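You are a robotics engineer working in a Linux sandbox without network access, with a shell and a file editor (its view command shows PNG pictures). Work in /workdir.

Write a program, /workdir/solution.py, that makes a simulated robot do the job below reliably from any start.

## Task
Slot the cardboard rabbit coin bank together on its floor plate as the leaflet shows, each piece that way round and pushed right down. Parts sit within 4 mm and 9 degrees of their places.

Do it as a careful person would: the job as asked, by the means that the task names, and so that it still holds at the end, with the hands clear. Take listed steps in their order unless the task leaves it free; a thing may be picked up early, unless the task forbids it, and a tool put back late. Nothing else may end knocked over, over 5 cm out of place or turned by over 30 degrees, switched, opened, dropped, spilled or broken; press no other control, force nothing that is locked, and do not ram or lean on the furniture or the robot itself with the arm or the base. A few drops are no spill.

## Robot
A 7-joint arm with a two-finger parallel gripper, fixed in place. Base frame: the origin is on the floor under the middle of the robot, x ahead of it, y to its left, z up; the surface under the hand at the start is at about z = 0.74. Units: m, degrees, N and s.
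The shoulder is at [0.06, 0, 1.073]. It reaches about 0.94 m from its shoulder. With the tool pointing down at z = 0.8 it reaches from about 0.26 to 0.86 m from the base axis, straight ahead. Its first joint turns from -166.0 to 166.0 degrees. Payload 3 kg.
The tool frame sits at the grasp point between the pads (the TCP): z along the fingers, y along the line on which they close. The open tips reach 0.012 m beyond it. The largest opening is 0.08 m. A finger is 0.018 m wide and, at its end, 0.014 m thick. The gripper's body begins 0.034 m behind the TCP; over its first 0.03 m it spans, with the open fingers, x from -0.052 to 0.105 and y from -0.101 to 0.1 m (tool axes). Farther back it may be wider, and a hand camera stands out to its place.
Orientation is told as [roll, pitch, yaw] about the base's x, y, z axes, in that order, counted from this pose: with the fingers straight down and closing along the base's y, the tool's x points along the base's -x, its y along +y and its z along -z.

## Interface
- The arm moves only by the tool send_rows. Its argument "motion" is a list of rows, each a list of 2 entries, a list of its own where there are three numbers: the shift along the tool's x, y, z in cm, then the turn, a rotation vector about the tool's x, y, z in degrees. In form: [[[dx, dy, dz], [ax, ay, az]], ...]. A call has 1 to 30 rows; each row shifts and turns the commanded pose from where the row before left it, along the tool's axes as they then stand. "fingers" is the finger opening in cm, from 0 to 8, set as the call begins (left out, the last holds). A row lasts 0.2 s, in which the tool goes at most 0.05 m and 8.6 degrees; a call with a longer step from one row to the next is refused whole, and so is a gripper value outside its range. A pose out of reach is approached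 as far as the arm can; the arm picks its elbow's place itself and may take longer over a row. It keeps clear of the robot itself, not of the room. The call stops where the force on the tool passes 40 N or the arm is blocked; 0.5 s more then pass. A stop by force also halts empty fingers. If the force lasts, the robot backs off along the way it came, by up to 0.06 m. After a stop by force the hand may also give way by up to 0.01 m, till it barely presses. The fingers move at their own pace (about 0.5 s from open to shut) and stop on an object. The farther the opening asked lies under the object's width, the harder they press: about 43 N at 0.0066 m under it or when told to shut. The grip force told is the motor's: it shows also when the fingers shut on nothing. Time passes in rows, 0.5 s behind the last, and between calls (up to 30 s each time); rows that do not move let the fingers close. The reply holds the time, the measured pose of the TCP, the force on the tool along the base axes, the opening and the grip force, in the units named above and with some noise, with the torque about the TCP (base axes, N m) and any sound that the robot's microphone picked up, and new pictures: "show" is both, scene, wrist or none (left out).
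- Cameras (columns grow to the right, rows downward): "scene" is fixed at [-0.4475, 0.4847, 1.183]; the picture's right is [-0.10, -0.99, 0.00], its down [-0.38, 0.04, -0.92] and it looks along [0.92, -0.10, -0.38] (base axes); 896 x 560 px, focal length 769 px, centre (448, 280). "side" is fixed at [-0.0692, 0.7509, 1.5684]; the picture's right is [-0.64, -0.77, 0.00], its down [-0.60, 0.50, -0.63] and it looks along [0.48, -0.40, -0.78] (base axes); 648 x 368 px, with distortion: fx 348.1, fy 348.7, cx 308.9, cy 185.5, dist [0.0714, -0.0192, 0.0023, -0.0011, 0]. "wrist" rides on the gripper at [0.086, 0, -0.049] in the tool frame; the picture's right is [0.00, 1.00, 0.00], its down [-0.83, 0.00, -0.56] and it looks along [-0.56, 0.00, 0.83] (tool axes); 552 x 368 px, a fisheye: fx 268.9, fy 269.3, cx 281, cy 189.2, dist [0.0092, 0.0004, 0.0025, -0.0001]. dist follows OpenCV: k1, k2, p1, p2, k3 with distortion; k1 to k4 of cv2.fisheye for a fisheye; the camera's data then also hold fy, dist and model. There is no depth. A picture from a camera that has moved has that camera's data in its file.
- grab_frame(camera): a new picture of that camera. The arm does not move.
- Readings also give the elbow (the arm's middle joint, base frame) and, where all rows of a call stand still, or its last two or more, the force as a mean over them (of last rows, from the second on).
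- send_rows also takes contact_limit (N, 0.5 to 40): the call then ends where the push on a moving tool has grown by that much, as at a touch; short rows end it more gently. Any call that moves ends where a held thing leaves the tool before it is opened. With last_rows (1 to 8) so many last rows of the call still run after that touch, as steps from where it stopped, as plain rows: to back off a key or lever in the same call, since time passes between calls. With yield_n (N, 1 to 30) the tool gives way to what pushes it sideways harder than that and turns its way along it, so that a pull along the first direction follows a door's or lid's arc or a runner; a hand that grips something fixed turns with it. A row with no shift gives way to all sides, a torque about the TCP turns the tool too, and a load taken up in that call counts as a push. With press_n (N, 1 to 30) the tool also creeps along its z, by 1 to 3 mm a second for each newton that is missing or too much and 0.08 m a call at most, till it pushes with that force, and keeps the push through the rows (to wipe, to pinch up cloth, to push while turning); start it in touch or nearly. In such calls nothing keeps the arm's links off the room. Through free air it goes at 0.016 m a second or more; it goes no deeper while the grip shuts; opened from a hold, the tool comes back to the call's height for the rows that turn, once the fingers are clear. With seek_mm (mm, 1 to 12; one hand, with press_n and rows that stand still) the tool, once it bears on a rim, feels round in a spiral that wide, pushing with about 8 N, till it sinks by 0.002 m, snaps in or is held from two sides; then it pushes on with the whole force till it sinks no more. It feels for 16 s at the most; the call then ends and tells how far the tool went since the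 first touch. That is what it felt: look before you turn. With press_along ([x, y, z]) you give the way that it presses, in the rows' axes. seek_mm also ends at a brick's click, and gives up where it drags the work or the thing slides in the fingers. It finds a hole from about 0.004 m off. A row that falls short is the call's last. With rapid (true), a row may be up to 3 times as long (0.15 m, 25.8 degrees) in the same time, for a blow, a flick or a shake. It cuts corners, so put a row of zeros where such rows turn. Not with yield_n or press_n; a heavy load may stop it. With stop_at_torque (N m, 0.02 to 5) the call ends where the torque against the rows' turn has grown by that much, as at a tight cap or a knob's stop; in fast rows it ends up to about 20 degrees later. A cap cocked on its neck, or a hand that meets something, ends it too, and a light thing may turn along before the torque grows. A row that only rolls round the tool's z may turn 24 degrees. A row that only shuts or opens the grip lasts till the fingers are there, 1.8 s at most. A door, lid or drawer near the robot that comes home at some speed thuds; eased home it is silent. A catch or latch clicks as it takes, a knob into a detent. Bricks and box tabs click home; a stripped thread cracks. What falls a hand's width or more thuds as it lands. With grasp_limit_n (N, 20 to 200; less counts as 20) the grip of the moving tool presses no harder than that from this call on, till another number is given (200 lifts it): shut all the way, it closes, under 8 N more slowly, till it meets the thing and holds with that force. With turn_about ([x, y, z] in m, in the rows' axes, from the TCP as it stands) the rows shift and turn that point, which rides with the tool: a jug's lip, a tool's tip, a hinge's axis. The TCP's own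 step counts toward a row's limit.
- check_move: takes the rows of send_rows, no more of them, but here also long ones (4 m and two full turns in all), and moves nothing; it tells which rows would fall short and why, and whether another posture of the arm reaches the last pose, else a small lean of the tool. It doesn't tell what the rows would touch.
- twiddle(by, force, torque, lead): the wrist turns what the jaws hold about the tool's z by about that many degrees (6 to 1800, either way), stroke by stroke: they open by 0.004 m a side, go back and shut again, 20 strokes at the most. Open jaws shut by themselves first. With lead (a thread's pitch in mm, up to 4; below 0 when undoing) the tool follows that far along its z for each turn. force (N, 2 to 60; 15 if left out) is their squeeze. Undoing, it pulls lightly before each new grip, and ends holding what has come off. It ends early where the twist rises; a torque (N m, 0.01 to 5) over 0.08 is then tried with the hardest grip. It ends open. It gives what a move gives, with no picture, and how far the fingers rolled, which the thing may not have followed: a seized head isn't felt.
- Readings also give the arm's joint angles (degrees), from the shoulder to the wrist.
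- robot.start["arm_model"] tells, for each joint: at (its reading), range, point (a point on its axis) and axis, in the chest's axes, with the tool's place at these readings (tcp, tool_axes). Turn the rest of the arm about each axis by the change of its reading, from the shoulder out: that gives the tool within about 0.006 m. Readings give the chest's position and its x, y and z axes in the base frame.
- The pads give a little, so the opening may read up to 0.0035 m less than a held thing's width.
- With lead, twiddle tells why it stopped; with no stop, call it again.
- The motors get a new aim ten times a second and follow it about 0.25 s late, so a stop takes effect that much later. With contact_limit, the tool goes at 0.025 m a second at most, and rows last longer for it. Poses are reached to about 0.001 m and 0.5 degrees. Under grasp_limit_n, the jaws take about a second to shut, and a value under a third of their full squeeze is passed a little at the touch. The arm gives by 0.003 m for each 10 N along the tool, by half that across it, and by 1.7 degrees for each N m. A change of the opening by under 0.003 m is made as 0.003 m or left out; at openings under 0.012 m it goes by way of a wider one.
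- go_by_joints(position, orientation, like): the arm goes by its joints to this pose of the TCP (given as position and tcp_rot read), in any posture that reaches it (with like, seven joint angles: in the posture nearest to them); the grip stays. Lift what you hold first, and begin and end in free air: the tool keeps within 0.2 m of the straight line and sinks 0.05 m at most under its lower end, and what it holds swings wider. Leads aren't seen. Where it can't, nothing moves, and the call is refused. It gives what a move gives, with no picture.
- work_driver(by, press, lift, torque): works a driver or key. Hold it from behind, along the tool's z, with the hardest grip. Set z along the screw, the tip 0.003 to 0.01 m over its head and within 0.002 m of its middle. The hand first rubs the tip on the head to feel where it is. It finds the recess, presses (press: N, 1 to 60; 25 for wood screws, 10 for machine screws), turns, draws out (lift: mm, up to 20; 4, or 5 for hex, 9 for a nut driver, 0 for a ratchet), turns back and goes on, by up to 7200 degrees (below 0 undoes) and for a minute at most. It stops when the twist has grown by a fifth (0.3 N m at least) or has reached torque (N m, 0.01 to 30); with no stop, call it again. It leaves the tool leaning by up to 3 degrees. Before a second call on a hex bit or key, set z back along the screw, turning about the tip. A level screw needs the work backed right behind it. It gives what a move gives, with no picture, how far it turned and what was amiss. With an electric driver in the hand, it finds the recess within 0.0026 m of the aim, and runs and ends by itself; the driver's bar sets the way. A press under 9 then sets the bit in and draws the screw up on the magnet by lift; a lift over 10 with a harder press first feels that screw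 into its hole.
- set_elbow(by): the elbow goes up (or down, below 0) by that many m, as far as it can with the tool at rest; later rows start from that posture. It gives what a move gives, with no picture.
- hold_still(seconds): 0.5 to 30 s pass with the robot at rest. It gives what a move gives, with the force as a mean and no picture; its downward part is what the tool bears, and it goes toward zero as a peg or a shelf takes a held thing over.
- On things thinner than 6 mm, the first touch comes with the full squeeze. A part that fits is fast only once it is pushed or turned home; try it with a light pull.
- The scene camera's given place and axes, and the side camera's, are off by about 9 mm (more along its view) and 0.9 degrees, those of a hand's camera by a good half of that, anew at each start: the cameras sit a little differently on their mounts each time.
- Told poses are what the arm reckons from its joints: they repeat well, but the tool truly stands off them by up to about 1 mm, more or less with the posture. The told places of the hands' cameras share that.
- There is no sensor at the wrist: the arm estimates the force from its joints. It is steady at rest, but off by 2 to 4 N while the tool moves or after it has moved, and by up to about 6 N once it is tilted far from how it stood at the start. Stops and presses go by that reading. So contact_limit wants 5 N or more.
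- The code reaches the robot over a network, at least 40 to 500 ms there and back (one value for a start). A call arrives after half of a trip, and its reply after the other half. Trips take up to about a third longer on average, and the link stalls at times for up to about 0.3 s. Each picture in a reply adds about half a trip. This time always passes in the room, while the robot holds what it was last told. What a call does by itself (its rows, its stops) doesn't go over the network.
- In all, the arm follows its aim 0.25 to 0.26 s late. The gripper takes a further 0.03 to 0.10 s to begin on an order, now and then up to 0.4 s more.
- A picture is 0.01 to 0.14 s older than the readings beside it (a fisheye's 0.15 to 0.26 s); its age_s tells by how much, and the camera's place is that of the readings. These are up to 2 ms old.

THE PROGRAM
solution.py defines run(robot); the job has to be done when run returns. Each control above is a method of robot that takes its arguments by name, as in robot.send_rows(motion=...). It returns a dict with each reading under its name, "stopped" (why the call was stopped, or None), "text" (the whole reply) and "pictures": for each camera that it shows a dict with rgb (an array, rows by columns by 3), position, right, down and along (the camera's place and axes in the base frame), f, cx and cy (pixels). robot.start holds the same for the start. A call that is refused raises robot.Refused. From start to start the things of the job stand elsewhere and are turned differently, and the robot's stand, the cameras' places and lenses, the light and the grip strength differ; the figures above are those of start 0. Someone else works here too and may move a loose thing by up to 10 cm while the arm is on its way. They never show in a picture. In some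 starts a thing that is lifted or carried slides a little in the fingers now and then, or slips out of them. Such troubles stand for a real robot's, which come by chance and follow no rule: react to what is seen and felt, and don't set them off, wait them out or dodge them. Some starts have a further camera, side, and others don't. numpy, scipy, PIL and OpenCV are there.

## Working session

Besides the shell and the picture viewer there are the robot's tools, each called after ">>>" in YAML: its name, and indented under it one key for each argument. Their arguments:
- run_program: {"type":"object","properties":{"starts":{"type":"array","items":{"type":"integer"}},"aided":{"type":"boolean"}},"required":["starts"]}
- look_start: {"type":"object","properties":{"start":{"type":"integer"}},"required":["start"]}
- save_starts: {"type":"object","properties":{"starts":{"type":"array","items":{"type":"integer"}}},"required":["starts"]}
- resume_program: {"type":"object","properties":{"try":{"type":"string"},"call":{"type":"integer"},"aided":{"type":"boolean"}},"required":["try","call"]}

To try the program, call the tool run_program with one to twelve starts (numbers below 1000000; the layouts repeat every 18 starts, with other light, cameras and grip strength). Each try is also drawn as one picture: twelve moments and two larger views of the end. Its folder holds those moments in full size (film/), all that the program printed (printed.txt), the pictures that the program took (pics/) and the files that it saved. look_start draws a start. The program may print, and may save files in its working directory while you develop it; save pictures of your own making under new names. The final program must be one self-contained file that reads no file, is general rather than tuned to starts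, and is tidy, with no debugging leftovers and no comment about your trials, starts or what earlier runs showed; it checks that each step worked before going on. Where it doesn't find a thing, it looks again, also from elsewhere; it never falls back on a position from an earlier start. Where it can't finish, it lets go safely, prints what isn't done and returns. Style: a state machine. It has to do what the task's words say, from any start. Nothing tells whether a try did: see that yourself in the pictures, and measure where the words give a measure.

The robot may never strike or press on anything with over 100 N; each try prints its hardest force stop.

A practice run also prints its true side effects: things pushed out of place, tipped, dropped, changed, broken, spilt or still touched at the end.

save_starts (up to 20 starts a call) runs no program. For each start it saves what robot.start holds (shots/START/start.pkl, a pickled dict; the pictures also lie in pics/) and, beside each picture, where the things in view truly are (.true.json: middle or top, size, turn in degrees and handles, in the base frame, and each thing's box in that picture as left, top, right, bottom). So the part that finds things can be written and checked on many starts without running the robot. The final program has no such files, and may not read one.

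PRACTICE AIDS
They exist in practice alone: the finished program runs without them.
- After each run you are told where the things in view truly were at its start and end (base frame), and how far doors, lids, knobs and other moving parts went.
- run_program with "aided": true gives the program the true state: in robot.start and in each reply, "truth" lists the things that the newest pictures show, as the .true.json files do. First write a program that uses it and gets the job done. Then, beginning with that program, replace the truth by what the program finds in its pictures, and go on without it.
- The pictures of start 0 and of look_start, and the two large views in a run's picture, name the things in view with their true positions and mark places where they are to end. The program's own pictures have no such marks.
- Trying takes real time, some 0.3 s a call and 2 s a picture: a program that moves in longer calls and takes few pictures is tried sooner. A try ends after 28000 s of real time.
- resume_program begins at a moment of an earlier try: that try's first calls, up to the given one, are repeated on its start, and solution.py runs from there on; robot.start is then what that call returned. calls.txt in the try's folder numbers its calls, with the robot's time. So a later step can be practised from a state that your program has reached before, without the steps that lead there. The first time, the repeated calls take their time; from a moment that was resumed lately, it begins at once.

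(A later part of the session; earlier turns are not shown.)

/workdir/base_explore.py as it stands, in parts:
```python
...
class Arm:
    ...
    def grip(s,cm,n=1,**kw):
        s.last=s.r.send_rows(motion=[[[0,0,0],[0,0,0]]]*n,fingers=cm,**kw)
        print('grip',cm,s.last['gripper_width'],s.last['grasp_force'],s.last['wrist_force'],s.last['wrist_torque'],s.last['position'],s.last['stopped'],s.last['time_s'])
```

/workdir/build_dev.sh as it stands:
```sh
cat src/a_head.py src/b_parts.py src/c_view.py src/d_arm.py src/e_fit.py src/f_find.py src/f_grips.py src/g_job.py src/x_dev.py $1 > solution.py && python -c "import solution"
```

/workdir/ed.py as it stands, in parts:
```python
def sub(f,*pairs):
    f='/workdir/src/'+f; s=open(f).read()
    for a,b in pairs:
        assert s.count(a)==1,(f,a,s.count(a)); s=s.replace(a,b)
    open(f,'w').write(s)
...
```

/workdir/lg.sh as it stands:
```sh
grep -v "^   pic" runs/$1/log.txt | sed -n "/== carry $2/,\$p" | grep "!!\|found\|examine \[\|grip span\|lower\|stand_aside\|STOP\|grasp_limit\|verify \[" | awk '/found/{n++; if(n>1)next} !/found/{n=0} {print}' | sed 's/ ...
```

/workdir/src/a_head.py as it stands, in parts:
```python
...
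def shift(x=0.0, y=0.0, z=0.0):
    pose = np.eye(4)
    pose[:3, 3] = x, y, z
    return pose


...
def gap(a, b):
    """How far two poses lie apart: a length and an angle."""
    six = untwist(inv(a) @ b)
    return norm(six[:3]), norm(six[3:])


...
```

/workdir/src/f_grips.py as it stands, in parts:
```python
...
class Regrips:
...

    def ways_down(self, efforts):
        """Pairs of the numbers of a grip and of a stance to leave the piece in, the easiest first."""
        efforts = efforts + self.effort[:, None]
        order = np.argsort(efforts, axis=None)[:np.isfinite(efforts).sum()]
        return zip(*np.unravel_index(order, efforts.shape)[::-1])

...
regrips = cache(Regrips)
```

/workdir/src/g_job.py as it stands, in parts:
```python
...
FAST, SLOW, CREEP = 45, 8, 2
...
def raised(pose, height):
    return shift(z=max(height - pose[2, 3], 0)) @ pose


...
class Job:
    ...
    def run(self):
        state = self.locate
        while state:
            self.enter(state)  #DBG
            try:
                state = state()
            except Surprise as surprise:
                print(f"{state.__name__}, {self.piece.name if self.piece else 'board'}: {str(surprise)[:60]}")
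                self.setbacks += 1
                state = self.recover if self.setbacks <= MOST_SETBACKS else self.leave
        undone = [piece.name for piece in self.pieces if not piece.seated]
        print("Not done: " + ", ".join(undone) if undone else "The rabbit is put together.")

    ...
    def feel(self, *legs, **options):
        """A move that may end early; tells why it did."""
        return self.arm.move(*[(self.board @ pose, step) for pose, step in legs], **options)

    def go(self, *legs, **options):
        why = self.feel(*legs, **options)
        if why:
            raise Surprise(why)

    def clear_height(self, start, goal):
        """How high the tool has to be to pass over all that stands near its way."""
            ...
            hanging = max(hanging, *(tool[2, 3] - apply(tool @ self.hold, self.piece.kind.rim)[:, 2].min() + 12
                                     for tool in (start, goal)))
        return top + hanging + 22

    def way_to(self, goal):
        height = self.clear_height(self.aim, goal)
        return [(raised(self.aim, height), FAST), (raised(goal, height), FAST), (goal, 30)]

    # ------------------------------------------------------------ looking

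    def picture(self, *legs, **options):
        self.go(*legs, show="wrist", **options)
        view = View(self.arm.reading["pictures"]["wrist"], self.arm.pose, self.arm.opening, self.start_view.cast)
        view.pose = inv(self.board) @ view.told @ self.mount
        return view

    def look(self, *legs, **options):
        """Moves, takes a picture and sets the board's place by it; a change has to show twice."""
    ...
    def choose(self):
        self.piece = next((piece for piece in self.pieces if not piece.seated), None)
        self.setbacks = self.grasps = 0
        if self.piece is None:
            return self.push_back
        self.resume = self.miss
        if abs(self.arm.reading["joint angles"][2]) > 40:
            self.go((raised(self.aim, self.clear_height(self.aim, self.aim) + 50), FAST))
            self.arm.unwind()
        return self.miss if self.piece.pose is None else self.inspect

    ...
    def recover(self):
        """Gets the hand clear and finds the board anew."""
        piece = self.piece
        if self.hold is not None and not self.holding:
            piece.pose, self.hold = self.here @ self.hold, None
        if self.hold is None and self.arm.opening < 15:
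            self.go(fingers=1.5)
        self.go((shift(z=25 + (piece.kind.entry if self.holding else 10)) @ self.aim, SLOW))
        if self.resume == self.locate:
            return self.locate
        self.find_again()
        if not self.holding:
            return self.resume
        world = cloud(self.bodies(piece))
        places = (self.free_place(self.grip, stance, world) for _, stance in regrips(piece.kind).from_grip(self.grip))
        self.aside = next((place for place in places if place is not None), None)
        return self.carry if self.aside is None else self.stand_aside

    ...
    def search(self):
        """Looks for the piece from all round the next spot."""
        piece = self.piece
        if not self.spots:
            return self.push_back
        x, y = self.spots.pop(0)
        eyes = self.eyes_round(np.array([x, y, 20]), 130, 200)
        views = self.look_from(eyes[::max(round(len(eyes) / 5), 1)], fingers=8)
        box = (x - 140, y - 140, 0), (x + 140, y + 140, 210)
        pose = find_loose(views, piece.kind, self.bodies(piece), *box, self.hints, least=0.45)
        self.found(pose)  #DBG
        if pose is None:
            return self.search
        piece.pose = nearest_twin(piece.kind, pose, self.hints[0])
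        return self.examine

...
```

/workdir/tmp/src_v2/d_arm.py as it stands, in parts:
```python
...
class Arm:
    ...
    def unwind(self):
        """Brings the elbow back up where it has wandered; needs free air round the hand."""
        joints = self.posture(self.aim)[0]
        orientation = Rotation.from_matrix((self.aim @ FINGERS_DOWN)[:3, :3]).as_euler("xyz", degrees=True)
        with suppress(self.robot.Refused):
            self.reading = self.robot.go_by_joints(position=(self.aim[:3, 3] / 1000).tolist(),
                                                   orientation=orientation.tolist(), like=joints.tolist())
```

```bash
cd /workdir && cp -r src tmp/src_v3 && python - <<'E'
from ed import *
sub('f_grips.py',('''    def ways_down(self, efforts):''','''    def distrust(self, grip):
        """Puts the grips that are like a failed one behind the others."""
        self.flaws += [50 * (abs(other.span - grip.span) < 1 and gap(other.pose, grip.pose)[0] < 25) for other in self.grips]

    def ways_down(self, efforts):'''))
sub('g_job.py',
('''            except Surprise as surprise:''','''            except (Surprise, self.arm.robot.Refused) as surprise:'''),
('''        if abs(self.arm.reading["joint angles"][2]) > 40:
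            self.go((raised(self.aim, self.clear_height(self.aim, self.aim) + 50), FAST))
            self.arm.unwind()
        return self.miss if''','''        self.mind_elbow()
        return self.miss if'''),
('''    # ------------------------------------------------------------ looking
''','''    def mind_elbow(self):
        if abs(self.arm.reading["joint angles"][2]) > 40:
            self.feel((raised(self.aim, self.clear_height(self.aim, self.aim) + 50), FAST))
            self.arm.unwind()

    # ------------------------------------------------------------ looking
'''),
('''            piece.pose, self.hold = self.here @ self.hold, None
        if self.hold is None and self.arm.opening < 15:
            self.go(fingers=1.5)
        self.go((shift(z=25 + (piece.kind.entry if self.holding else 10)) @ self.aim, SLOW))
''','''            piece.pose, self.hold = self.here @ self.hold, None
            regrips(piece.kind).distrust(self.grip)
        self.arm.aim = self.arm.pose
        if self.hold is None and self.arm.opening < 15:
            self.go(fingers=1.5)
        self.feel((shift(z=25 + (piece.kind.entry if self.holding else 10)) @ self.aim, SLOW))
        self.mind_elbow()
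'''),
('''        x, y = self.spots.pop(0)
''','''        x, y = self.spots.pop(0)
        self.mind_elbow()
'''))
E
sh build_dev.sh src/x_drop.py; cat t_plan.py; cat dev.py | head -80
```

```text
from dev import *
import sys,time,types
r=types.SimpleNamespace(start=pickle.load(open('shots/%s/start.pkl'%sys.argv[1],'rb')))
j=Job(r); j.locate(); j.fixtures+=holders(); print(apply(inv(j.board),j.arm.points[1]))
name=lambda P:'flat' if abs(P[2,1])>.9 else '%d'%np.degrees(np.arctan2(P[2,0],P[2,2]))
rng=np.random.default_rng(int(sys.argv[1]))
for i in eval(sys.argv[2]):
    for n,p in enumerate(j.pieces[1:]): p.pose=p.seat if n<i else rest(n)
    p=j.piece=j.pieces[i+1]; k=p.kind
    starts=[shift(0,-140)@turn(z=rng.uniform(0,360))@s for s in stances(k)]
    out=[]; t=time.time(); E0=regrips(k).effort.copy()
    for P in starts:
        p.pose=P; j.grasps=0; regrips(k).effort[:]=E0; steps=[]
        try:
            while len(steps)<5:
                j.plan()
                if j.aside is None: steps.append('ok%d'%tilt(p.pose@j.grip.pose)); break
                low=apply(j.aside,k.skin)[:,2].min(); steps.append('%s>%s%s'%('F' if j.grip.span==CARD else 'E%d'%j.grip.span,name(j.aside),'(+%d)'%low if low>2 else ''))
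                p.pose=shift(z=-low)@j.aside
        except Surprise: steps.append('NONE')
        out.append(name(P)+': '+' '.join(steps))
    print('%-10s'%p.name,round(time.time()-t),' | '.join(out),flush=True)
import pickle,glob,os
for f in sorted(glob.glob('/workdir/src/[a-r]_*.py')): exec(compile(open(f).read(),f,'exec'))
np.set_printoptions(precision=2,suppress=True,linewidth=200)
def load(run):
    if os.path.exists(f'/workdir/runs/{run}/log.pkl'): return {l['tag']:l for l in pickle.load(open(f'/workdir/runs/{run}/log.pkl','rb'))}
    f=open(f'/workdir/runs/{run}/log.pks','rb'); L={}
    try:
        while 1: l=pickle.load(f); L[l['tag']]=l
    except (EOFError,pickle.UnpicklingError): return L
def world(l,but=None): return [(Slab(c,t),P) for c,t,P in l['fixtures']]+[(p.kind,P) for i,(p,P) in enumerate(zip(leaflet(),l['poses'])) if P is not None and i-1!=but]
def mkview(l,opening=None):
    v=View(l['pic'],l['tool'],l.get('opening',opening),l.get('cast',np.float32([1.03,1,0.93]))); v.pose=l['pose']; v.raw=l['pic']['rgb']; return v
def draw(v,bodies,others=(),z=4,half=70,label='',centre=None):
    c=v.project(apply(bodies[0][1],bodies[0][0].rim.mean(0))) if centre is None else np.array(centre,float)
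    M=np.array([[z,0,z*(half-c[0])],[0,z,z*(half-c[1])]]); im=cv2.warpAffine(v.raw,M,(2*half*z,)*2,flags=cv2.INTER_CUBIC)
    im=(255*(im/255.)**0.7).astype(np.uint8)
    for kind,pose in bodies:
        p,px,t,n=silhouette(v,kind,pose,[o for o in others if o[1] is not pose])
        if not len(p): continue
        off,cl=find_edges(v,px,t,n,1.5)
        for q,o,k in zip(px,off,cl): cv2.circle(im,tuple(np.int32((q-c+half)*z*16)),20,(0,255,0) if k>CLEAR_EDGE and abs(o)<0.8 else (255,0,0),-1,cv2.LINE_AA,4)
    cv2.putText(im,label,(5,18),0,0.55,(255,255,0),1); return im
def sheet(ims,name,cols=4):
    ims=list(ims)
    while len(ims)%cols: ims.append(ims[0]*0)
    cv2.imwrite('/workdir/v/'+name,np.vstack([np.hstack(ims[i:i+cols]) for i in range(0,len(ims),cols)])[:,:,::-1])
SRC=[(-180,80,16),(-325,80,16),(185,80,16),(325,80,16),(165,-80,10),(-160,-80,16),(-160,-160,10),(-260,-160,10),(160,-160,10),(250,-160,10),(-290,-80,10),(-175,0,20),(-300,0,16),(290,-80,10),(185,0,16),(270,0,16)]
KIT=leaflet()[1:]
def rest(i):
    k=KIT[i].kind; u,v,h=SRC[i]
    if k is BACK: return shift(u,v,12)@turn(x=-90)
    if k is EAR: return shift(u-11.7,v,25)@turn(y=14.7)
    o=k.corners; return shift(u-(o[:,0].min()+o[:,0].max())/2,v,2-o[:,1].min())
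def rect(v,kind,pose,S=5,xr=(-70,70),zr=(-20,26),label='',dots=True):
    eye=apply(inv(pose),v.pose[:3,3]); y=np.sign(eye[1])*2
    xs=np.arange(*xr,1/S); zs=np.arange(zr[1],zr[0],-1/S)
    P=np.stack(np.broadcast_arrays(xs[None],y,zs[:,None]),-1)
    px=v.project(apply(pose,P)).astype(np.float32)
    im=cv2.remap(v.raw,px,None,cv2.INTER_CUBIC); im=(255*(im/255.)**0.7).astype(np.uint8)
    if dots:
        for x,_,z in kind.rim: cv2.circle(im,(int((x-xr[0])*S*16),int((zr[1]-z)*S*16)),16,(0,0,255),-1,cv2.LINE_AA,4)
    cv2.putText(im,label,(4,14),0,0.45,(255,255,0),1); return im

def holders(): return [holder(p.kind,rest(i)) for i,p in enumerate(KIT)]
```

```bash
cd /workdir && timeout 550 python t_plan.py 300 "range(16)" 2>&1 | cut -c1-400
```

```text
[  -3.87 -588.2   319.42]
far flank  11 flat: E66>89 ok49 | flat: E66>89 ok49 | 89: ok49 | 0: ok0 | -115: F>-180 F>89 ok49 | -168: F>89 ok49 | -180: F>89 ok49
near flank 10 flat: E66>89 ok49 | flat: E66>89 ok49 | 89: ok49 | 0: ok0 | -115: F>0 ok0 | -168: F>89 ok49 | -180: F>89 ok49
chest      18 flat: E28>0 ok0 | flat: E28>0 ok0 | 124: F>0 ok0 | 0: ok0 | -124: F>0 ok0 | -180: F>124 F>0 ok0
rump       37 flat: E74>flat E75>0 ok0 | flat: E75>0 ok0 | 89: F>0 ok0 | 0: ok0 | -89: F>0 ok0 | -157: F>-89 F>0 ok0 | -169: F>-89 F>0 ok0 | -180: F>-89 F>0 ok0 | 169: F>89 F>0 ok0 | 157: F>89 F>0 ok0
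back       6 flat: E58>flat ok0 | flat: NONE
tail       11 flat: E37>89 F>35 ok5 | flat: E30>35(+4) ok5 | 89: F>35 ok5 | 35: ok5 | -28: F>35 ok5 | -71: F>-28 ok58 | -169: F>89 F>35 ok5
far foot   11 flat: E17>-74 F>0 ok25 | flat: E26>flat E21>-74(+4) F>0 ok25 | 160: NONE | 0: F>0 ok25 | -74: F>-74 F>0 ok25
near foot  8 flat: E26>flat E17>-74 F>0 ok25 | flat: E26>flat E21>-74(+4) F>0 ok25 | 160: NONE | 0: F>0 ok25 | -74: F>0 ok25
far paw    24 flat: E52>29(+19) ok29 | flat: E43>29(+20) ok29 | -89: F>-89 E23>flat(+5) E52>29(+19) ok29 | -177: F>-177 F>-89 E23>flat(+5) E52>29(+19) ok29 | 29: ok29
near paw   19 flat: E52>29(+18) ok29 | flat: E52>29(+19) ok29 | -89: E23>flat(+5) E52>29(+19) ok29 | -177: F>-177 F>-89 E23>flat(+5) E52>29(+19) ok29 | 29: ok29
carrot     176 flat: E27>-84 F>4 ok17 | flat: E9>-84 F>4 ok17 | -94: F>-84 F>4 ok17 | 171: F>171 F>-94 F>4 ok17 | 4: F>4 ok17 | -84: F>4(+3) ok17
muzzle     16 flat: E69>flat E68>38 ok38 | flat: E62>38(+4) ok38 | 38: ok38 | -72: F>-72 F>38 ok38 | -122: F>-72 F>38 ok38
face       19 flat: E75>-3(+7) ok3 | flat: E67>flat E63>-3 ok3 | 109: F>-3 ok3 | -3: ok3 | -109: F>-109 F>-3 ok3 | -180: F>-109 F>-3 ok3
whiskers   8 flat: E40>0(+20) ok0 | flat: E52>0(+14) ok0 | 0: F>0 ok0 | -180: NONE
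far ear    42 flat: E29>flat E29>-2 ok2 | flat: E29>-2 ok2 | -2: ok2 | -78: F>-2(+9) ok2 | 94: NONE
near ear   14 flat: E29>flat E29>-2 ok2 | flat: E20>flat E29>-2 ok2 | -2: ok2 | -78: F>-2 ok2 | 94: F>-2 ok2
```

>>> run_program:
  starts: [0,1,2,3,4,5,6,7]
  aided: true

```text
start 0: the program ran to its end; ended at 1032 s after 209 calls; force stops 0; side effects: none; picture: runs/022_start0/film.png
truly, at the start (base frame, m): rabbit flank middle [0.341, 0.597, 0.789], turned -45.0 degrees; rabbit flank middle [0.238, 0.699, 0.789], turned -45.0 degrees; rabbit chest middle [0.599, 0.339, 0.804], turned -45.0 degrees; rabbit rump middle [0.698, 0.24, 0.797], turned -45.0 degrees; hind foot middle [0.185, 0.413, 0.763], turned -45.0 degrees; hind foot middle [0.115, 0.484, 0.763], turned -45.0 degrees; rabbit tail middle [0.242, 0.469, 0.771], turned -45.0 degrees; front paw middle [0.412, 0.187, 0.768], turned -45.0 degrees; front paw middle [0.475, 0.123, 0.768], turned -45.0 degrees; rabbit carrot middle [0.15, 0.561, 0.763], turned -45.0 degrees; rabbit muzzle middle [0.288, 0.537, 0.788], turned -45.0 degrees; rabbit face middle [0.199, 0.625, 0.783], turned -45.0 degrees; whisker piece middle [0.56, 0.151, 0.765], turned -45.0 degrees; rabbit ear middle [0.542, 0.282, 0.793], turned -45.0 degrees; rabbit ear middle [0.602, 0.222, 0.793], turned -45.0 degrees; slotted rabbit back middle [0.472, 0.24, 0.759], turned -45.0 degrees
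truly, at the end (base frame, m): rabbit flank middle [0.237, 0.281, 0.747], turned -168.0 degrees; rabbit flank middle [0.435, 0.428, 0.788], turned -44.0 degrees; rabbit chest middle [0.599, 0.339, 0.804], turned -45.0 degrees; rabbit rump middle [0.698, 0.24, 0.797], turned -45.0 degrees; hind foot middle [0.185, 0.413, 0.763], turned -45.0 degrees; hind foot middle [0.115, 0.484, 0.763], turned -45.0 degrees; rabbit tail middle [0.242, 0.469, 0.771], turned -45.0 degrees; front paw middle [0.412, 0.187, 0.768], turned -45.0 degrees; front paw middle [0.475, 0.123, 0.768], turned -45.0 degrees; rabbit carrot middle [0.15, 0.561, 0.763], turned -45.0 degrees; rabbit muzzle middle [0.288, 0.537, 0.788], turned -45.0 degrees; rabbit face middle [0.199, 0.625, 0.783], turned -45.0 degrees; whisker piece middle [0.56, 0.151, 0.765], turned -45.0 degrees; rabbit ear middle [0.542, 0.282, 0.793], turned -45.0 degrees; rabbit ear middle [0.602, 0.222, 0.793], turned -45.0 degrees; slotted rabbit back middle [0.472, 0.24, 0.759], turned -45.0 degrees
far flank:dropped 17/23 | near flank:dropped 9/18 | aside | aside | near flank:not in the fin | aside | aside | GAVE UP
undone ['near flank']
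drawn 0.0 probes 0 t 1031.5

start 1: the program ran to its end; ended at 1559 s after 323 calls; force stops 5, the hardest at 52 N; side effects: none; picture: runs/022_start1/film.png
truly, at the start (base frame, m): rabbit flank middle [0.412, 0.667, 0.789], turned -45.0 degrees; rabbit flank middle [0.309, 0.77, 0.789], turned -45.0 degrees; rabbit chest middle [0.67, 0.409, 0.804], turned -45.0 degrees; rabbit rump middle [0.769, 0.31, 0.797], turned -45.0 degrees; hind foot middle [0.256, 0.484, 0.763], turned -45.0 degrees; hind foot middle [0.185, 0.554, 0.763], turned -45.0 degrees; rabbit tail middle [0.313, 0.54, 0.771], turned -45.0 degrees; front paw middle [0.482, 0.257, 0.768], turned -45.0 degrees; front paw middle [0.546, 0.194, 0.768], turned -45.0 degrees; rabbit carrot middle [0.221, 0.632, 0.763], turned -45.0 degrees; rabbit muzzle middle [0.358, 0.608, 0.788], turned -45.0 degrees; rabbit face middle [0.27, 0.696, 0.783], turned -45.0 degrees; whisker piece middle [0.631, 0.222, 0.765], turned -45.0 degrees; rabbit ear middle [0.613, 0.353, 0.793], turned -45.0 degrees; rabbit ear middle [0.673, 0.293, 0.793], turned -45.0 degrees; slotted rabbit back middle [0.542, 0.31, 0.759], turned -45.0 degrees
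truly, at the end (base frame, m): rabbit flank middle [0.479, 0.336, 0.788], turned -43.0 degrees; rabbit flank middle [0.515, 0.375, 0.796], turned -43.0 degrees; rabbit chest middle [0.462, 0.383, 0.812], turned -133.0 degrees; rabbit rump middle [0.519, 0.333, 0.808], turned -133.0 degrees; hind foot middle [0.256, 0.484, 0.763], turned -45.0 degrees; hind foot middle [0.185, 0.554, 0.763], turned -45.0 degrees; rabbit tail middle [0.398, 0.459, 0.755], turned 38.0 degrees; front paw middle [0.482, 0.257, 0.768], turned -45.0 degrees; front paw middle [0.546, 0.194, 0.768], turned -45.0 degrees; rabbit carrot middle [0.221, 0.632, 0.763], turned -45.0 degrees; rabbit muzzle middle [0.358, 0.608, 0.788], turned -45.0 degrees; rabbit face middle [0.27, 0.696, 0.783], turned -45.0 degrees; whisker piece middle [0.631, 0.222, 0.765], turned -45.0 degrees; rabbit ear middle [0.613, 0.353, 0.793], turned -45.0 degrees; rabbit ear middle [0.673, 0.293, 0.793], turned -45.0 degrees; slotted rabbit back middle [0.488, 0.356, 0.827], turned 137.0 degrees
aside | chest:dropped 11/25 | tail:dropped 10/18 | aside | tail:not in the fin | aside | tail:stopped in row | tail:stopped in row | tail:stopped in row | tail:stopped in row | tail:stopped in row | tail:stopped in row | tail:stopped in row
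undone ['tail']
drawn 0.0 probes 0 t 1558.4

start 2: the program ran to its end; ended at 1101 s after 235 calls; force stops 0; side effects: none; picture: runs/022_start2/film.png
truly, at the start (base frame, m): rabbit flank middle [0.412, 0.597, 0.789], turned -45.0 degrees; rabbit flank middle [0.309, 0.699, 0.789], turned -45.0 degrees; rabbit chest middle [0.67, 0.339, 0.804], turned -45.0 degrees; rabbit rump middle [0.769, 0.24, 0.797], turned -45.0 degrees; hind foot middle [0.256, 0.413, 0.763], turned -45.0 degrees; hind foot middle [0.185, 0.484, 0.763], turned -45.0 degrees; rabbit tail middle [0.313, 0.469, 0.771], turned -45.0 degrees; front paw middle [0.482, 0.187, 0.768], turned -45.0 degrees; front paw middle [0.546, 0.123, 0.768], turned -45.0 degrees; rabbit carrot middle [0.221, 0.561, 0.763], turned -45.0 degrees; rabbit muzzle middle [0.358, 0.537, 0.788], turned -45.0 degrees; rabbit face middle [0.27, 0.625, 0.783], turned -45.0 degrees; whisker piece middle [0.631, 0.151, 0.765], turned -45.0 degrees; rabbit ear middle [0.613, 0.282, 0.793], turned -45.0 degrees; rabbit ear middle [0.673, 0.222, 0.793], turned -45.0 degrees; slotted rabbit back middle [0.542, 0.24, 0.759], turned -45.0 degrees
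truly, at the end (base frame, m): rabbit flank middle [0.506, 0.428, 0.788], turned -45.0 degrees; rabbit flank middle [0.467, 0.39, 0.788], turned -46.0 degrees; rabbit chest middle [0.456, 0.44, 0.81], turned -135.0 degrees; rabbit rump middle [0.509, 0.386, 0.803], turned -135.0 degrees; hind foot middle [0.256, 0.413, 0.763], turned -45.0 degrees; hind foot middle [0.185, 0.484, 0.763], turned -45.0 degrees; rabbit tail middle [0.313, 0.469, 0.771], turned -45.0 degrees; front paw middle [0.482, 0.187, 0.768], turned -45.0 degrees; front paw middle [0.546, 0.123, 0.768], turned -45.0 degrees; rabbit carrot middle [0.221, 0.561, 0.763], turned -45.0 degrees; rabbit muzzle middle [0.358, 0.537, 0.788], turned -45.0 degrees; rabbit face middle [0.27, 0.625, 0.783], turned -45.0 degrees; whisker piece middle [0.631, 0.151, 0.765], turned -45.0 degrees; rabbit ear middle [0.613, 0.282, 0.793], turned -45.0 degrees; rabbit ear middle [0.673, 0.222, 0.793], turned -45.0 degrees; slotted rabbit back middle [0.528, 0.341, 0.757], turned 52.0 degrees
back:dropped 20/30 | back:no grip fits | back:stopped in row | back:not in the fin | GAVE UP
undone ['back']
drawn 0.0 probes 0 t 1100.3

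start 3: the program ran to its end; ended at 1641 s after 429 calls; force stops 0; side effects: none; picture: runs/022_start3/film.png
truly, at the start (base frame, m): rabbit flank middle [0.341, 0.597, 0.789], turned -45.0 degrees; rabbit flank middle [0.238, 0.699, 0.789], turned -45.0 degrees; rabbit chest middle [0.599, 0.339, 0.804], turned -45.0 degrees; rabbit rump middle [0.698, 0.24, 0.797], turned -45.0 degrees; hind foot middle [0.185, 0.413, 0.763], turned -45.0 degrees; hind foot middle [0.115, 0.484, 0.763], turned -45.0 degrees; rabbit tail middle [0.242, 0.469, 0.771], turned -45.0 degrees; front paw middle [0.412, 0.187, 0.768], turned -45.0 degrees; front paw middle [0.475, 0.123, 0.768], turned -45.0 degrees; rabbit carrot middle [0.15, 0.561, 0.763], turned -45.0 degrees; rabbit muzzle middle [0.288, 0.537, 0.788], turned -45.0 degrees; rabbit face middle [0.199, 0.625, 0.783], turned -45.0 degrees; whisker piece middle [0.56, 0.151, 0.765], turned -45.0 degrees; rabbit ear middle [0.542, 0.282, 0.793], turned -45.0 degrees; rabbit ear middle [0.602, 0.222, 0.793], turned -45.0 degrees; slotted rabbit back middle [0.472, 0.24, 0.759], turned -45.0 degrees
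truly, at the end (base frame, m): rabbit flank middle [0.398, 0.389, 0.788], turned -45.0 degrees; rabbit flank middle [0.436, 0.427, 0.788], turned -45.0 degrees; rabbit chest middle [0.386, 0.44, 0.81], turned -135.0 degrees; rabbit rump middle [0.439, 0.385, 0.803], turned -135.0 degrees; hind foot middle [0.411, 0.487, 0.769], turned -45.0 degrees; hind foot middle [0.338, 0.414, 0.769], turned -45.0 degrees; rabbit tail middle [0.451, 0.374, 0.829], turned -45.0 degrees; front paw middle [0.401, 0.476, 0.802], turned -45.0 degrees; front paw middle [0.349, 0.424, 0.802], turned -45.0 degrees; rabbit carrot middle [0.367, 0.456, 0.812], turned 45.0 degrees; rabbit muzzle middle [0.372, 0.454, 0.849], turned -45.0 degrees; rabbit face middle [0.375, 0.451, 0.87], turned -138.0 degrees; whisker piece middle [0.357, 0.469, 0.853], turned -136.0 degrees; rabbit ear middle [0.286, 0.229, 0.746], turned 27.0 degrees; rabbit ear middle [0.391, 0.459, 0.915], turned -46.0 degrees; slotted rabbit back middle [0.412, 0.413, 0.823], turned 135.0 degrees
near flank:dropped 5/18 | tail:dropped 9/18 | aside | far ear:dropped 6/20 | aside | near ear:dropped 7/21 | aside | aside | near ear:not in the fin | GAVE UP
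undone ['near ear']
drawn 0.0 probes 0 t 1641.1

start 4: the program ran to its end; ended at 1251 s after 309 calls; force stops 0; side effects: none; picture: runs/022_start4/film.png
truly, at the start (base frame, m): rabbit flank middle [0.447, 0.703, 0.789], turned -45.0 degrees; rabbit flank middle [0.344, 0.805, 0.789], turned -45.0 degrees; rabbit chest middle [0.705, 0.445, 0.804], turned -45.0 degrees; rabbit rump middle [0.804, 0.346, 0.797], turned -45.0 degrees; hind foot middle [0.291, 0.519, 0.763], turned -45.0 degrees; hind foot middle [0.221, 0.59, 0.763], turned -45.0 degrees; rabbit tail middle [0.348, 0.575, 0.771], turned -45.0 degrees; front paw middle [0.518, 0.293, 0.768], turned -45.0 degrees; front paw middle [0.581, 0.229, 0.768], turned -45.0 degrees; rabbit carrot middle [0.256, 0.667, 0.763], turned -45.0 degrees; rabbit muzzle middle [0.394, 0.643, 0.788], turned -45.0 degrees; rabbit face middle [0.305, 0.731, 0.783], turned -45.0 degrees; whisker piece middle [0.666, 0.257, 0.765], turned -45.0 degrees; rabbit ear middle [0.648, 0.388, 0.793], turned -45.0 degrees; rabbit ear middle [0.708, 0.328, 0.793], turned -45.0 degrees; slotted rabbit back middle [0.578, 0.346, 0.759], turned -45.0 degrees
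truly, at the end (base frame, m): rabbit flank middle [0.511, 0.504, 0.788], turned -46.0 degrees; rabbit flank middle [0.472, 0.466, 0.788], turned -45.0 degrees; rabbit chest middle [0.46, 0.516, 0.81], turned -135.0 degrees; rabbit rump middle [0.514, 0.462, 0.803], turned -135.0 degrees; hind foot middle [0.374, 0.371, 0.749], turned 125.0 degrees; hind foot middle [0.191, 0.56, 0.763], turned -45.0 degrees; rabbit tail middle [0.525, 0.45, 0.829], turned -45.0 degrees; front paw middle [0.487, 0.263, 0.768], turned -45.0 degrees; front paw middle [0.551, 0.199, 0.768], turned -45.0 degrees; rabbit carrot middle [0.226, 0.638, 0.763], turned -45.0 degrees; rabbit muzzle middle [0.364, 0.613, 0.788], turned -46.0 degrees; rabbit face middle [0.276, 0.702, 0.783], turned -45.0 degrees; whisker piece middle [0.635, 0.227, 0.765], turned -45.0 degrees; rabbit ear middle [0.618, 0.358, 0.793], turned -45.0 degrees; rabbit ear middle [0.678, 0.298, 0.793], turned -45.0 degrees; slotted rabbit back middle [0.487, 0.489, 0.823], turned 135.0 degrees
back:dropped 24/30 | aside | far foot:dropped 5/20 | aside | far foot:not in the fin | far foot:not in the fin | far foot:not in the fin | aside | far foot:not in the fin | aside | far foot:not in the fin | aside | GAVE UP
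undone ['far foot']
drawn 43.4 probes 6 t 1251.0

start 5: the program crashed; ended at 120 s after 24 calls; force stops 0; side effects: none; picture: runs/022_start5/film.png
truly, at the start (base frame, m): rabbit flank middle [0.412, 0.738, 0.789], turned -45.0 degrees; rabbit flank middle [0.309, 0.841, 0.789], turned -45.0 degrees; rabbit chest middle [0.67, 0.48, 0.804], turned -45.0 degrees; rabbit rump middle [0.769, 0.381, 0.797], turned -45.0 degrees; hind foot middle [0.256, 0.554, 0.763], turned -45.0 degrees; hind foot middle [0.185, 0.625, 0.763], turned -45.0 degrees; rabbit tail middle [0.313, 0.611, 0.771], turned -45.0 degrees; front paw middle [0.482, 0.328, 0.768], turned -45.0 degrees; front paw middle [0.546, 0.264, 0.768], turned -45.0 degrees; rabbit carrot middle [0.221, 0.703, 0.763], turned -45.0 degrees; rabbit muzzle middle [0.358, 0.678, 0.788], turned -45.0 degrees; rabbit face middle [0.27, 0.767, 0.783], turned -45.0 degrees; whisker piece middle [0.631, 0.293, 0.765], turned -45.0 degrees; rabbit ear middle [0.613, 0.424, 0.793], turned -45.0 degrees; rabbit ear middle [0.673, 0.364, 0.793], turned -45.0 degrees; slotted rabbit back middle [0.542, 0.381, 0.759], turned -45.0 degrees
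truly, at the end (base frame, m): rabbit flank middle [0.382, 0.708, 0.789], turned -45.0 degrees; rabbit flank middle [0.28, 0.811, 0.789], turned -45.0 degrees; rabbit chest middle [0.639, 0.449, 0.804], turned -45.0 degrees; rabbit rump middle [0.738, 0.35, 0.797], turned -45.0 degrees; hind foot middle [0.226, 0.525, 0.763], turned -45.0 degrees; hind foot middle [0.156, 0.596, 0.763], turned -45.0 degrees; rabbit tail middle [0.283, 0.581, 0.771], turned -45.0 degrees; front paw middle [0.451, 0.298, 0.768], turned -45.0 degrees; front paw middle [0.515, 0.234, 0.768], turned -45.0 degrees; rabbit carrot middle [0.191, 0.674, 0.763], turned -45.0 degrees; rabbit muzzle middle [0.329, 0.649, 0.788], turned -47.0 degrees; rabbit face middle [0.241, 0.738, 0.783], turned -45.0 degrees; whisker piece middle [0.6, 0.262, 0.765], turned -45.0 degrees; rabbit ear middle [0.582, 0.393, 0.793], turned -45.0 degrees; rabbit ear middle [0.642, 0.333, 0.793], turned -45.0 degrees; slotted rabbit back middle [0.513, 0.353, 0.759], turned -45.0 degrees
drawn 42.7 probes 0 t 119.5
Traceback (most recent call last):
  File "solution.py", line 1588, in run
    try: x.run()
         ~~~~~^^
  File "solution.py", line 1607, in run
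    try: state=state()
               ~~~~~^^
  File "solution.py", line 1512, in search
    pose = find_loose(views, piece.kind, self.bodies(piece), *box, self.hints, least=0.45)
  File "solution.py", line 860, in find_loose
    space, fits = Space(views, known, low, high), []
                  ~~~~~^^^^^^^^^^^^^^^^^^^^^^^^^
  File "solution.py", line 711, in __init__
    self.cells = np.stack([self.layer(views, images, y) for y in self.ys], 1)
                 ~~~~~~~~^^^^^^^^^^^^^^^^^^^^^^^^^^^^^^^^^^^^^^^^^^^^^^^^^^^^
numpy.exceptions.AxisError: axis 1 is out of bounds for array of dimension 1

start 6: the program crashed; ended at 266 s after 69 calls; force stops 0; side effects: none; picture: runs/022_start6/film.png
truly, at the start (base frame, m): rabbit flank middle [0.447, 0.632, 0.789], turned -45.0 degrees; rabbit flank middle [0.344, 0.735, 0.789], turned -45.0 degrees; rabbit chest middle [0.705, 0.374, 0.804], turned -45.0 degrees; rabbit rump middle [0.804, 0.275, 0.797], turned -45.0 degrees; hind foot middle [0.291, 0.448, 0.763], turned -45.0 degrees; hind foot middle [0.221, 0.519, 0.763], turned -45.0 degrees; rabbit tail middle [0.348, 0.505, 0.771], turned -45.0 degrees; front paw middle [0.518, 0.222, 0.768], turned -45.0 degrees; front paw middle [0.581, 0.158, 0.768], turned -45.0 degrees; rabbit carrot middle [0.256, 0.597, 0.763], turned -45.0 degrees; rabbit muzzle middle [0.394, 0.572, 0.788], turned -45.0 degrees; rabbit face middle [0.305, 0.66, 0.783], turned -45.0 degrees; whisker piece middle [0.666, 0.187, 0.765], turned -45.0 degrees; rabbit ear middle [0.648, 0.318, 0.793], turned -45.0 degrees; rabbit ear middle [0.708, 0.257, 0.793], turned -45.0 degrees; slotted rabbit back middle [0.578, 0.275, 0.759], turned -45.0 degrees
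truly, at the end (base frame, m): rabbit flank middle [0.503, 0.425, 0.788], turned -45.0 degrees; rabbit flank middle [0.541, 0.463, 0.788], turned -45.0 degrees; rabbit chest middle [0.491, 0.475, 0.81], turned -135.0 degrees; rabbit rump middle [0.841, 0.312, 0.754], turned -45.0 degrees; hind foot middle [0.291, 0.448, 0.763], turned -45.0 degrees; hind foot middle [0.221, 0.519, 0.763], turned -45.0 degrees; rabbit tail middle [0.348, 0.505, 0.771], turned -45.0 degrees; front paw middle [0.518, 0.222, 0.768], turned -45.0 degrees; front paw middle [0.581, 0.158, 0.768], turned -45.0 degrees; rabbit carrot middle [0.256, 0.597, 0.763], turned -45.0 degrees; rabbit muzzle middle [0.394, 0.572, 0.788], turned -45.0 degrees; rabbit face middle [0.305, 0.66, 0.783], turned -45.0 degrees; whisker piece middle [0.666, 0.187, 0.765], turned -45.0 degrees; rabbit ear middle [0.648, 0.318, 0.793], turned -45.0 degrees; rabbit ear middle [0.708, 0.258, 0.793], turned -45.0 degrees; slotted rabbit back middle [0.578, 0.275, 0.759], turned -45.0 degrees
drawn 0.0 probes 0 t 265.8
Traceback (most recent call last):
  File "solution.py", line 1588, in run
    try: x.run()
         ~~~~~^^
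  File "solution.py", line 1607, in run
    try: state=state()
               ~~~~~^^
  File "solution.py", line 1512, in search
    pose = find_loose(views, piece.kind, self.bodies(piece), *box, self.hints, least=0.45)
  File "solution.py", line 860, in find_loose
    space, fits = Space(views, known, low, high), []
                  ~~~~~^^^^^^^^^^^^^^^^^^^^^^^^^
  File "solution.py", line 711, in __init__
    self.cells = np.stack([self.layer(views, images, y) for y in self.ys], 1)
                 ~~~~~~~~^^^^^^^^^^^^^^^^^^^^^^^^^^^^^^^^^^^^^^^^^^^^^^^^^^^^
numpy.exceptions.AxisError: axis 1 is out of bounds for array of dimension 1

start 7: the program ran to its end; ended at 1243 s after 345 calls; force stops 0; side effects: none; picture: runs/022_start7/film.png
truly, at the start (base frame, m): rabbit flank middle [0.447, 0.632, 0.789], turned -45.0 degrees; rabbit flank middle [0.344, 0.735, 0.789], turned -45.0 degrees; rabbit chest middle [0.705, 0.374, 0.804], turned -45.0 degrees; rabbit rump middle [0.804, 0.275, 0.797], turned -45.0 degrees; hind foot middle [0.291, 0.448, 0.763], turned -45.0 degrees; hind foot middle [0.221, 0.519, 0.763], turned -45.0 degrees; rabbit tail middle [0.348, 0.505, 0.771], turned -45.0 degrees; front paw middle [0.518, 0.222, 0.768], turned -45.0 degrees; front paw middle [0.581, 0.158, 0.768], turned -45.0 degrees; rabbit carrot middle [0.256, 0.597, 0.763], turned -45.0 degrees; rabbit muzzle middle [0.394, 0.572, 0.788], turned -45.0 degrees; rabbit face middle [0.305, 0.66, 0.783], turned -45.0 degrees; whisker piece middle [0.666, 0.187, 0.765], turned -45.0 degrees; rabbit ear middle [0.648, 0.318, 0.793], turned -45.0 degrees; rabbit ear middle [0.708, 0.258, 0.793], turned -45.0 degrees; slotted rabbit back middle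 [0.578, 0.275, 0.759], turned -45.0 degrees
truly, at the end (base frame, m): rabbit flank middle [0.504, 0.425, 0.788], turned -45.0 degrees; rabbit flank middle [0.542, 0.463, 0.788], turned -45.0 degrees; rabbit chest middle [0.492, 0.476, 0.81], turned -135.0 degrees; rabbit rump middle [0.546, 0.421, 0.803], turned -135.0 degrees; hind foot middle [0.518, 0.523, 0.769], turned -44.0 degrees; hind foot middle [0.445, 0.45, 0.769], turned -45.0 degrees; rabbit tail middle [0.557, 0.41, 0.83], turned -45.0 degrees; front paw middle [0.507, 0.512, 0.802], turned -45.0 degrees; front paw middle [0.455, 0.46, 0.802], turned -45.0 degrees; rabbit carrot middle [0.474, 0.492, 0.812], turned 45.0 degrees; rabbit muzzle middle [0.479, 0.49, 0.849], turned -47.0 degrees; rabbit face middle [0.482, 0.486, 0.87], turned -134.0 degrees; whisker piece middle [0.464, 0.505, 0.854], turned -137.0 degrees; rabbit ear middle [0.474, 0.471, 0.915], turned -45.0 degrees; rabbit ear middle [0.496, 0.495, 0.916], turned -40.0 degrees; slotted rabbit back middle [0.519, 0.448, 0.823], turned 135.0 degrees
near flank:dropped 13/18 | near foot:dropped 6/20 | whiskers:dropped 12/25 | aside | near ear:dropped 12/21 | aside
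undone []
drawn 0.0 probes 0 t 1242.9
```

```bash
cd /workdir && echo START0; sh lg.sh 022_start0 "near flank" 40; echo START1; sh lg.sh 022_start1 "tail" 40; echo START2; sh lg.sh 022_start2 back 30
```

```text
START0
   call 18 {'show': 'wrist'} t 171.6 F [1.2, 0.3, 1.1] w 0.0 29.7 STOP dropped 9/18 
!! dropped 9/18
   found 0.61 share 0.35 [-67.3 -30.3  25.7] n [-30.   4.  95.]
   examine [ 1.8 -1.1  1.8  0.2 -2.9  0. ] 0.23
   found 0.99 share 0.72 [-64.1 -32.9  10.7] n [ -1.   1. 100.]
   examine [ 0.2  0.1 -0.8 -1.   0.3  0.1] 0.42
   grip span 67.3 tool [-92.6 -32.4  24.5  -3.7  24.4   9.1] aside [ -15.7 -182.5   57.4  -90.7  -52.4  -90.7]
   call 1 {'fingers': 0, 'grasp_limit_n': 20} t 300.7 F [-0.3, 0.2, 2.7] w 0.065 16.6  
== stand_aside near flank
   found 1.87 share 0.91 [ -53.  -125.5    2.7] n [ -1.  -1. 100.]
   examine [-0.1 -0.  -0.1  0.5  0.1  0.1] 0.86
   grip span 66.0 tool [ -29.  -139.9   15.7   63.   -18.5  135.3] aside [ -27.1 -144.8   73.2    0.   115.     0. ]
   call 1 {'fingers': 0, 'grasp_limit_n': 20} t 386.4 F [-0.1, -0.5, 0.4] w 0.065 17.3  
== stand_aside near flank
   found 1.18 share 0.63 [  4.1 -79.5  10.4] n [  2.  13. -99.]
   examine [ 0.1  1.6 -0.2 -0.4 -0.2 -1.5] 0.55
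   grip span 66.7 tool [ 39.2 -73.1  22.9  75.6 -11.8 161.2] aside [   1.6 -139.1    7.5    0.     0.   120. ]
   call 1 {'fingers': 0, 'grasp_limit_n': 20} t 479.1 F [-0.8, 0.5, 1.8] w 0.0 0.1  
!! not in the fingers
   found 1.17 share 0.68 [ -7.9 -76.6  10.8] n [  1.  15. -99.]
   examine [-0.2 -0.5  0.  -0.9  0.1  0.7] 0.51
   grip span 66.0 tool [  -6.2 -102.2   17.4    6.8    7.4  -87.5] aside [   3.2 -103.3    2.8   -0.  -127.3  127.3]
   call 1 {'fingers': 0, 'grasp_limit_n': 20} t 538.7 F [-1.6, 0.6, 0.9] w 0.065 21.1  
== stand_aside near flank
   found 1.88 share 0.94 [  -1.6 -135.1    2.8] n [   0.   -1. -100.]
   examine [-0.2 -0.   0.1 -0.5  0.  -0.1] 0.89
   grip span 66.0 tool [ -22.5 -135.4   15.8   -0.1  -50.     0. ] aside [ -27.2 -139.7   52.   110.4  -29.6  110.4]
   call 1 {'fingers': 0, 'grasp_limit_n': 20} t 600.6 F [0.1, 0.3, -0.4] w 0.065 21.0  
== stand_aside near flank
   found -0.22 share 0.28 [  -1.8 -154.9   51.4] n [-43. -86.  27.]
START1
   call 18 {'show': 'wrist'} t 466.5 F [0.5, 1.0, -0.2] w 0.0 20.7 STOP dropped 10/18 
!! dropped 10/18
   found 0.44 share 0.31 [-62.5 -72.2  18.6] n [ 22.  78. -58.]
   examine [-0.3  0.  -0.3 -4.6 -0.8  1. ] 0.83
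   grip span 59.5 tool [-66.9 -71.4  20.8  10.9 -16.3  87. ] aside [ -17.7 -163.9    2.8   87.8  -23.5  -23.5]
   call 1 {'fingers': 0, 'grasp_limit_n': 20} t 567.6 F [0.4, 0.0, 0.0] w 0.059 17.8  
== stand_aside tail
   call 15 {'contact_limit': 8} t 576.1 F [0.1, 0.2, 1.4] w 0.0588 18.1 STOP stopped in row 15: the force on the tool changed by as much as was asked
   found 0.79 share 0.61 [  -3.3 -163.1    2.3] n [ -1.   0. 100.]
   examine [-0.2  0.   1.1  0.   0.2  0. ] 0.52
   grip span 36.3 tool [  -6.  -168.3   15.7   11.6  -49.5   25.4] aside [ -44.9 -162.6   46.6   29.3   16.9 -117.2]
   call 1 {'fingers': 0, 'grasp_limit_n': 20} t 642.7 F [-0.3, -0.8, 9.0] w 0.0 21.4  
!! not in the fingers
   found 0.94 share 0.64 [  -1.3 -159.1    2.4] n [ -1.   0. 100.]
   examine [-0.1  0.   1.   0.  -0.2  0. ] 0.48
   grip span 57.6 tool [  -3.1 -162.    15.8   21.7   18.1  -96.2] aside [  -0.  -182.5   28.7   27.5  -27.5   86.9]
   call 1 {'fingers': 0, 'grasp_limit_n': 20} t 714.0 F [-0.9, -0.3, -0.5] w 0.0568 15.8  
== stand_aside tail
   call 30 {} t 716.9 F [1.1, -0.5, -0.6] w 0.0308 0.1 STOP stopped in row 7: the held thing left the tool
!! stopped in row 7: the held thing left the tool
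   found 0.78 share 0.27 [  20.6 -126.3   27.2] n [97. 22.  6.]
   examine [ 0.1 -0.1 -0.3 -0.   0.7 -1.7] 0.29
   found 0.78 share 0.55 [-42.2 -78.2   9.3] n [ 15. -24.  96.]
   examine [ 0.4  0.7 -0.6 -9.3 -1.1  0. ] 0.4
   grip span 41.2 tool [-41.3 -79.6  20.    8.8 -12.4 103.9] aside [ -17.7 -163.9    2.8   87.8  -23.5  -23.5]
   call 27 {'show': 'wrist', 'fingers': np.float64(5.26542459096027)} t 981.0 F [-0.4, -1.1, -0.7] w 0.0529 0.0 STOP stopped in row 25: the force on the tool passed its limit at 44 N (the readings are
!! stopped in row 25: the force on the tool passed its limit at 44 N (the readings are from after the stop)
   found 0.85 share 0.30 [  23.6 -126.1   26.4] n [99. 14. -1.]
   examine [ 0.1  0.7  0.9 -2.4 -0.3 -1.3] 0.29
   found 0.54 share 0.41 [-42.4 -78.9   8.8] n [ -5. -22.  97.]
   examine [ 1.4  0.1 -0.3  6.7 -1.3 -5.6] 0.5
   grip span 39.9 tool [-41.5 -76.7  22.3  22.9  28.8 -92.2] aside [   0.  -173.4   56.1  -55.3   55.3   77.1]
   call 15 {'show': 'wrist', 'fingers': np.float64(5.135578562795609)} t 1093.3 F [-2.2, 0.8, 1.7] w 0.0531 0.1 STOP stopped in row 12: the force on the tool passed its limit at 45 N (the readings are
!! stopped in row 12: the force on the tool passed its limit at 45 N (the readings are from after the stop)
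   found 0.82 share 0.29 [  29.3 -122.4   24.8] n [99. 11.  3.]
   examine [ 0.7  0.1 -0.3 -1.   4.6 -2.4] 0.3
   found 0.77 share 0.31 [  29.2 -122.8   25.4] n [99. 13.  3.]
   examine [ 0.5 -0.   0.  -1.1  2.3 -1.8] 0.32
   found 0.85 share 0.70 [-41.9 -79.2   9.2] n [ -3. -23.  97.]
   examine [ 1.4  0.6 -0.6  5.4 -1.3 -7.6] 0.54
START2
   call 30 {} t 279.5 F [1.0, 0.0, 0.4] w 0.0 15.5 STOP dropped 20/30 
!! dropped 20/30
   found 0.64 share 0.34 [ 90.3 -16.3  27.9] n [-70. -17. -70.]
   examine [-1.  -1.5  1.5  2.1 -2.7 -1. ] 0.29
   found 0.67 share 0.41 [ 87.9 -18.7  25.4] n [-59.  -6. -81.]
   examine [ 0.3  0.5  0.8 -1.  -0.2  0.6] 0.28
   found 0.59 share 0.26 [101.8 -18.   31.7] n [98. 11. 16.]
   examine [ 0.7 -2.7  3.6  4.3  0.1 -0.9] 0.27
   found 0.68 share 0.27 [ 85.3 -25.5  31.7] n [-64.  -7. -77.]
   examine [ 0.4  2.   0.2 -1.8 -0.7  2.6] 0.17
   found 0.46 share 0.27 [ 98.2 -25.8  42.2] n [-92.  -9. -39.]
   examine [ 0.8  1.  -0.4 -2.9 -1.4  0.6] 0.14
   found -0.03 share 0.38 [-0.1 -0.9 81.1] n [  -1.   -1. -100.]
   examine [-1.2  0.2  0.3 -3.2 -2.6 -1.2] 0.43
!! no grip fits
   found 0.95 share 0.48 [234.3 164.2  23.9] n [ 19.  85. -49.]
   examine [ 0.7 -1.1  0.4 -2.3  1.6  2.4] 0.38
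   grip span 71.0 tool [233.9 156.9  30.9  24.4 -26.3  76. ] aside [   0.  -152.2    7.5  -29.6 -110.4  110.4]
   call 5 {'contact_limit': 10} t 657.5 F [0.9, 0.3, -0.1] w 0.0796 0.0 STOP stopped in row 5: the force on the tool changed by as much as was asked
!! stopped in row 5: the force on the tool changed by as much as was asked
   found 0.93 share 0.48 [235.6 167.6  23.9] n [ 18.  85. -49.]
   examine [ 0.5 -1.   0.4 -2.6  1.4  2.3] 0.4
   grip span 71.0 tool [235.  160.4  30.8  24.8 -25.9  76.6] aside [   0.  -152.2    7.5  -29.6 -110.4  110.4]
   call 1 {'fingers': 0, 'grasp_limit_n': 20} t 718.2 F [2.5, 0.9, 0.2] w 0.0 9.7  
!! not in the fingers
   found 0.19 share 0.69 [-1.4  1.2 78.9] n [   1.    1. -100.]
   examine [ 0.4 -1.2  1.   1.5  0.2  1. ] 0.27
   found 0.53 share 0.32 [ 93.1 -18.6  32.1] n [-77.  -9. -63.]
   examine [-1.2 -1.2  0.2 -0.7 -0.6  0.9] 0.32
   found 0.26 share 0.76 [-0.9 -0.2 77.6] n [  -4.   -3. -100.]
```

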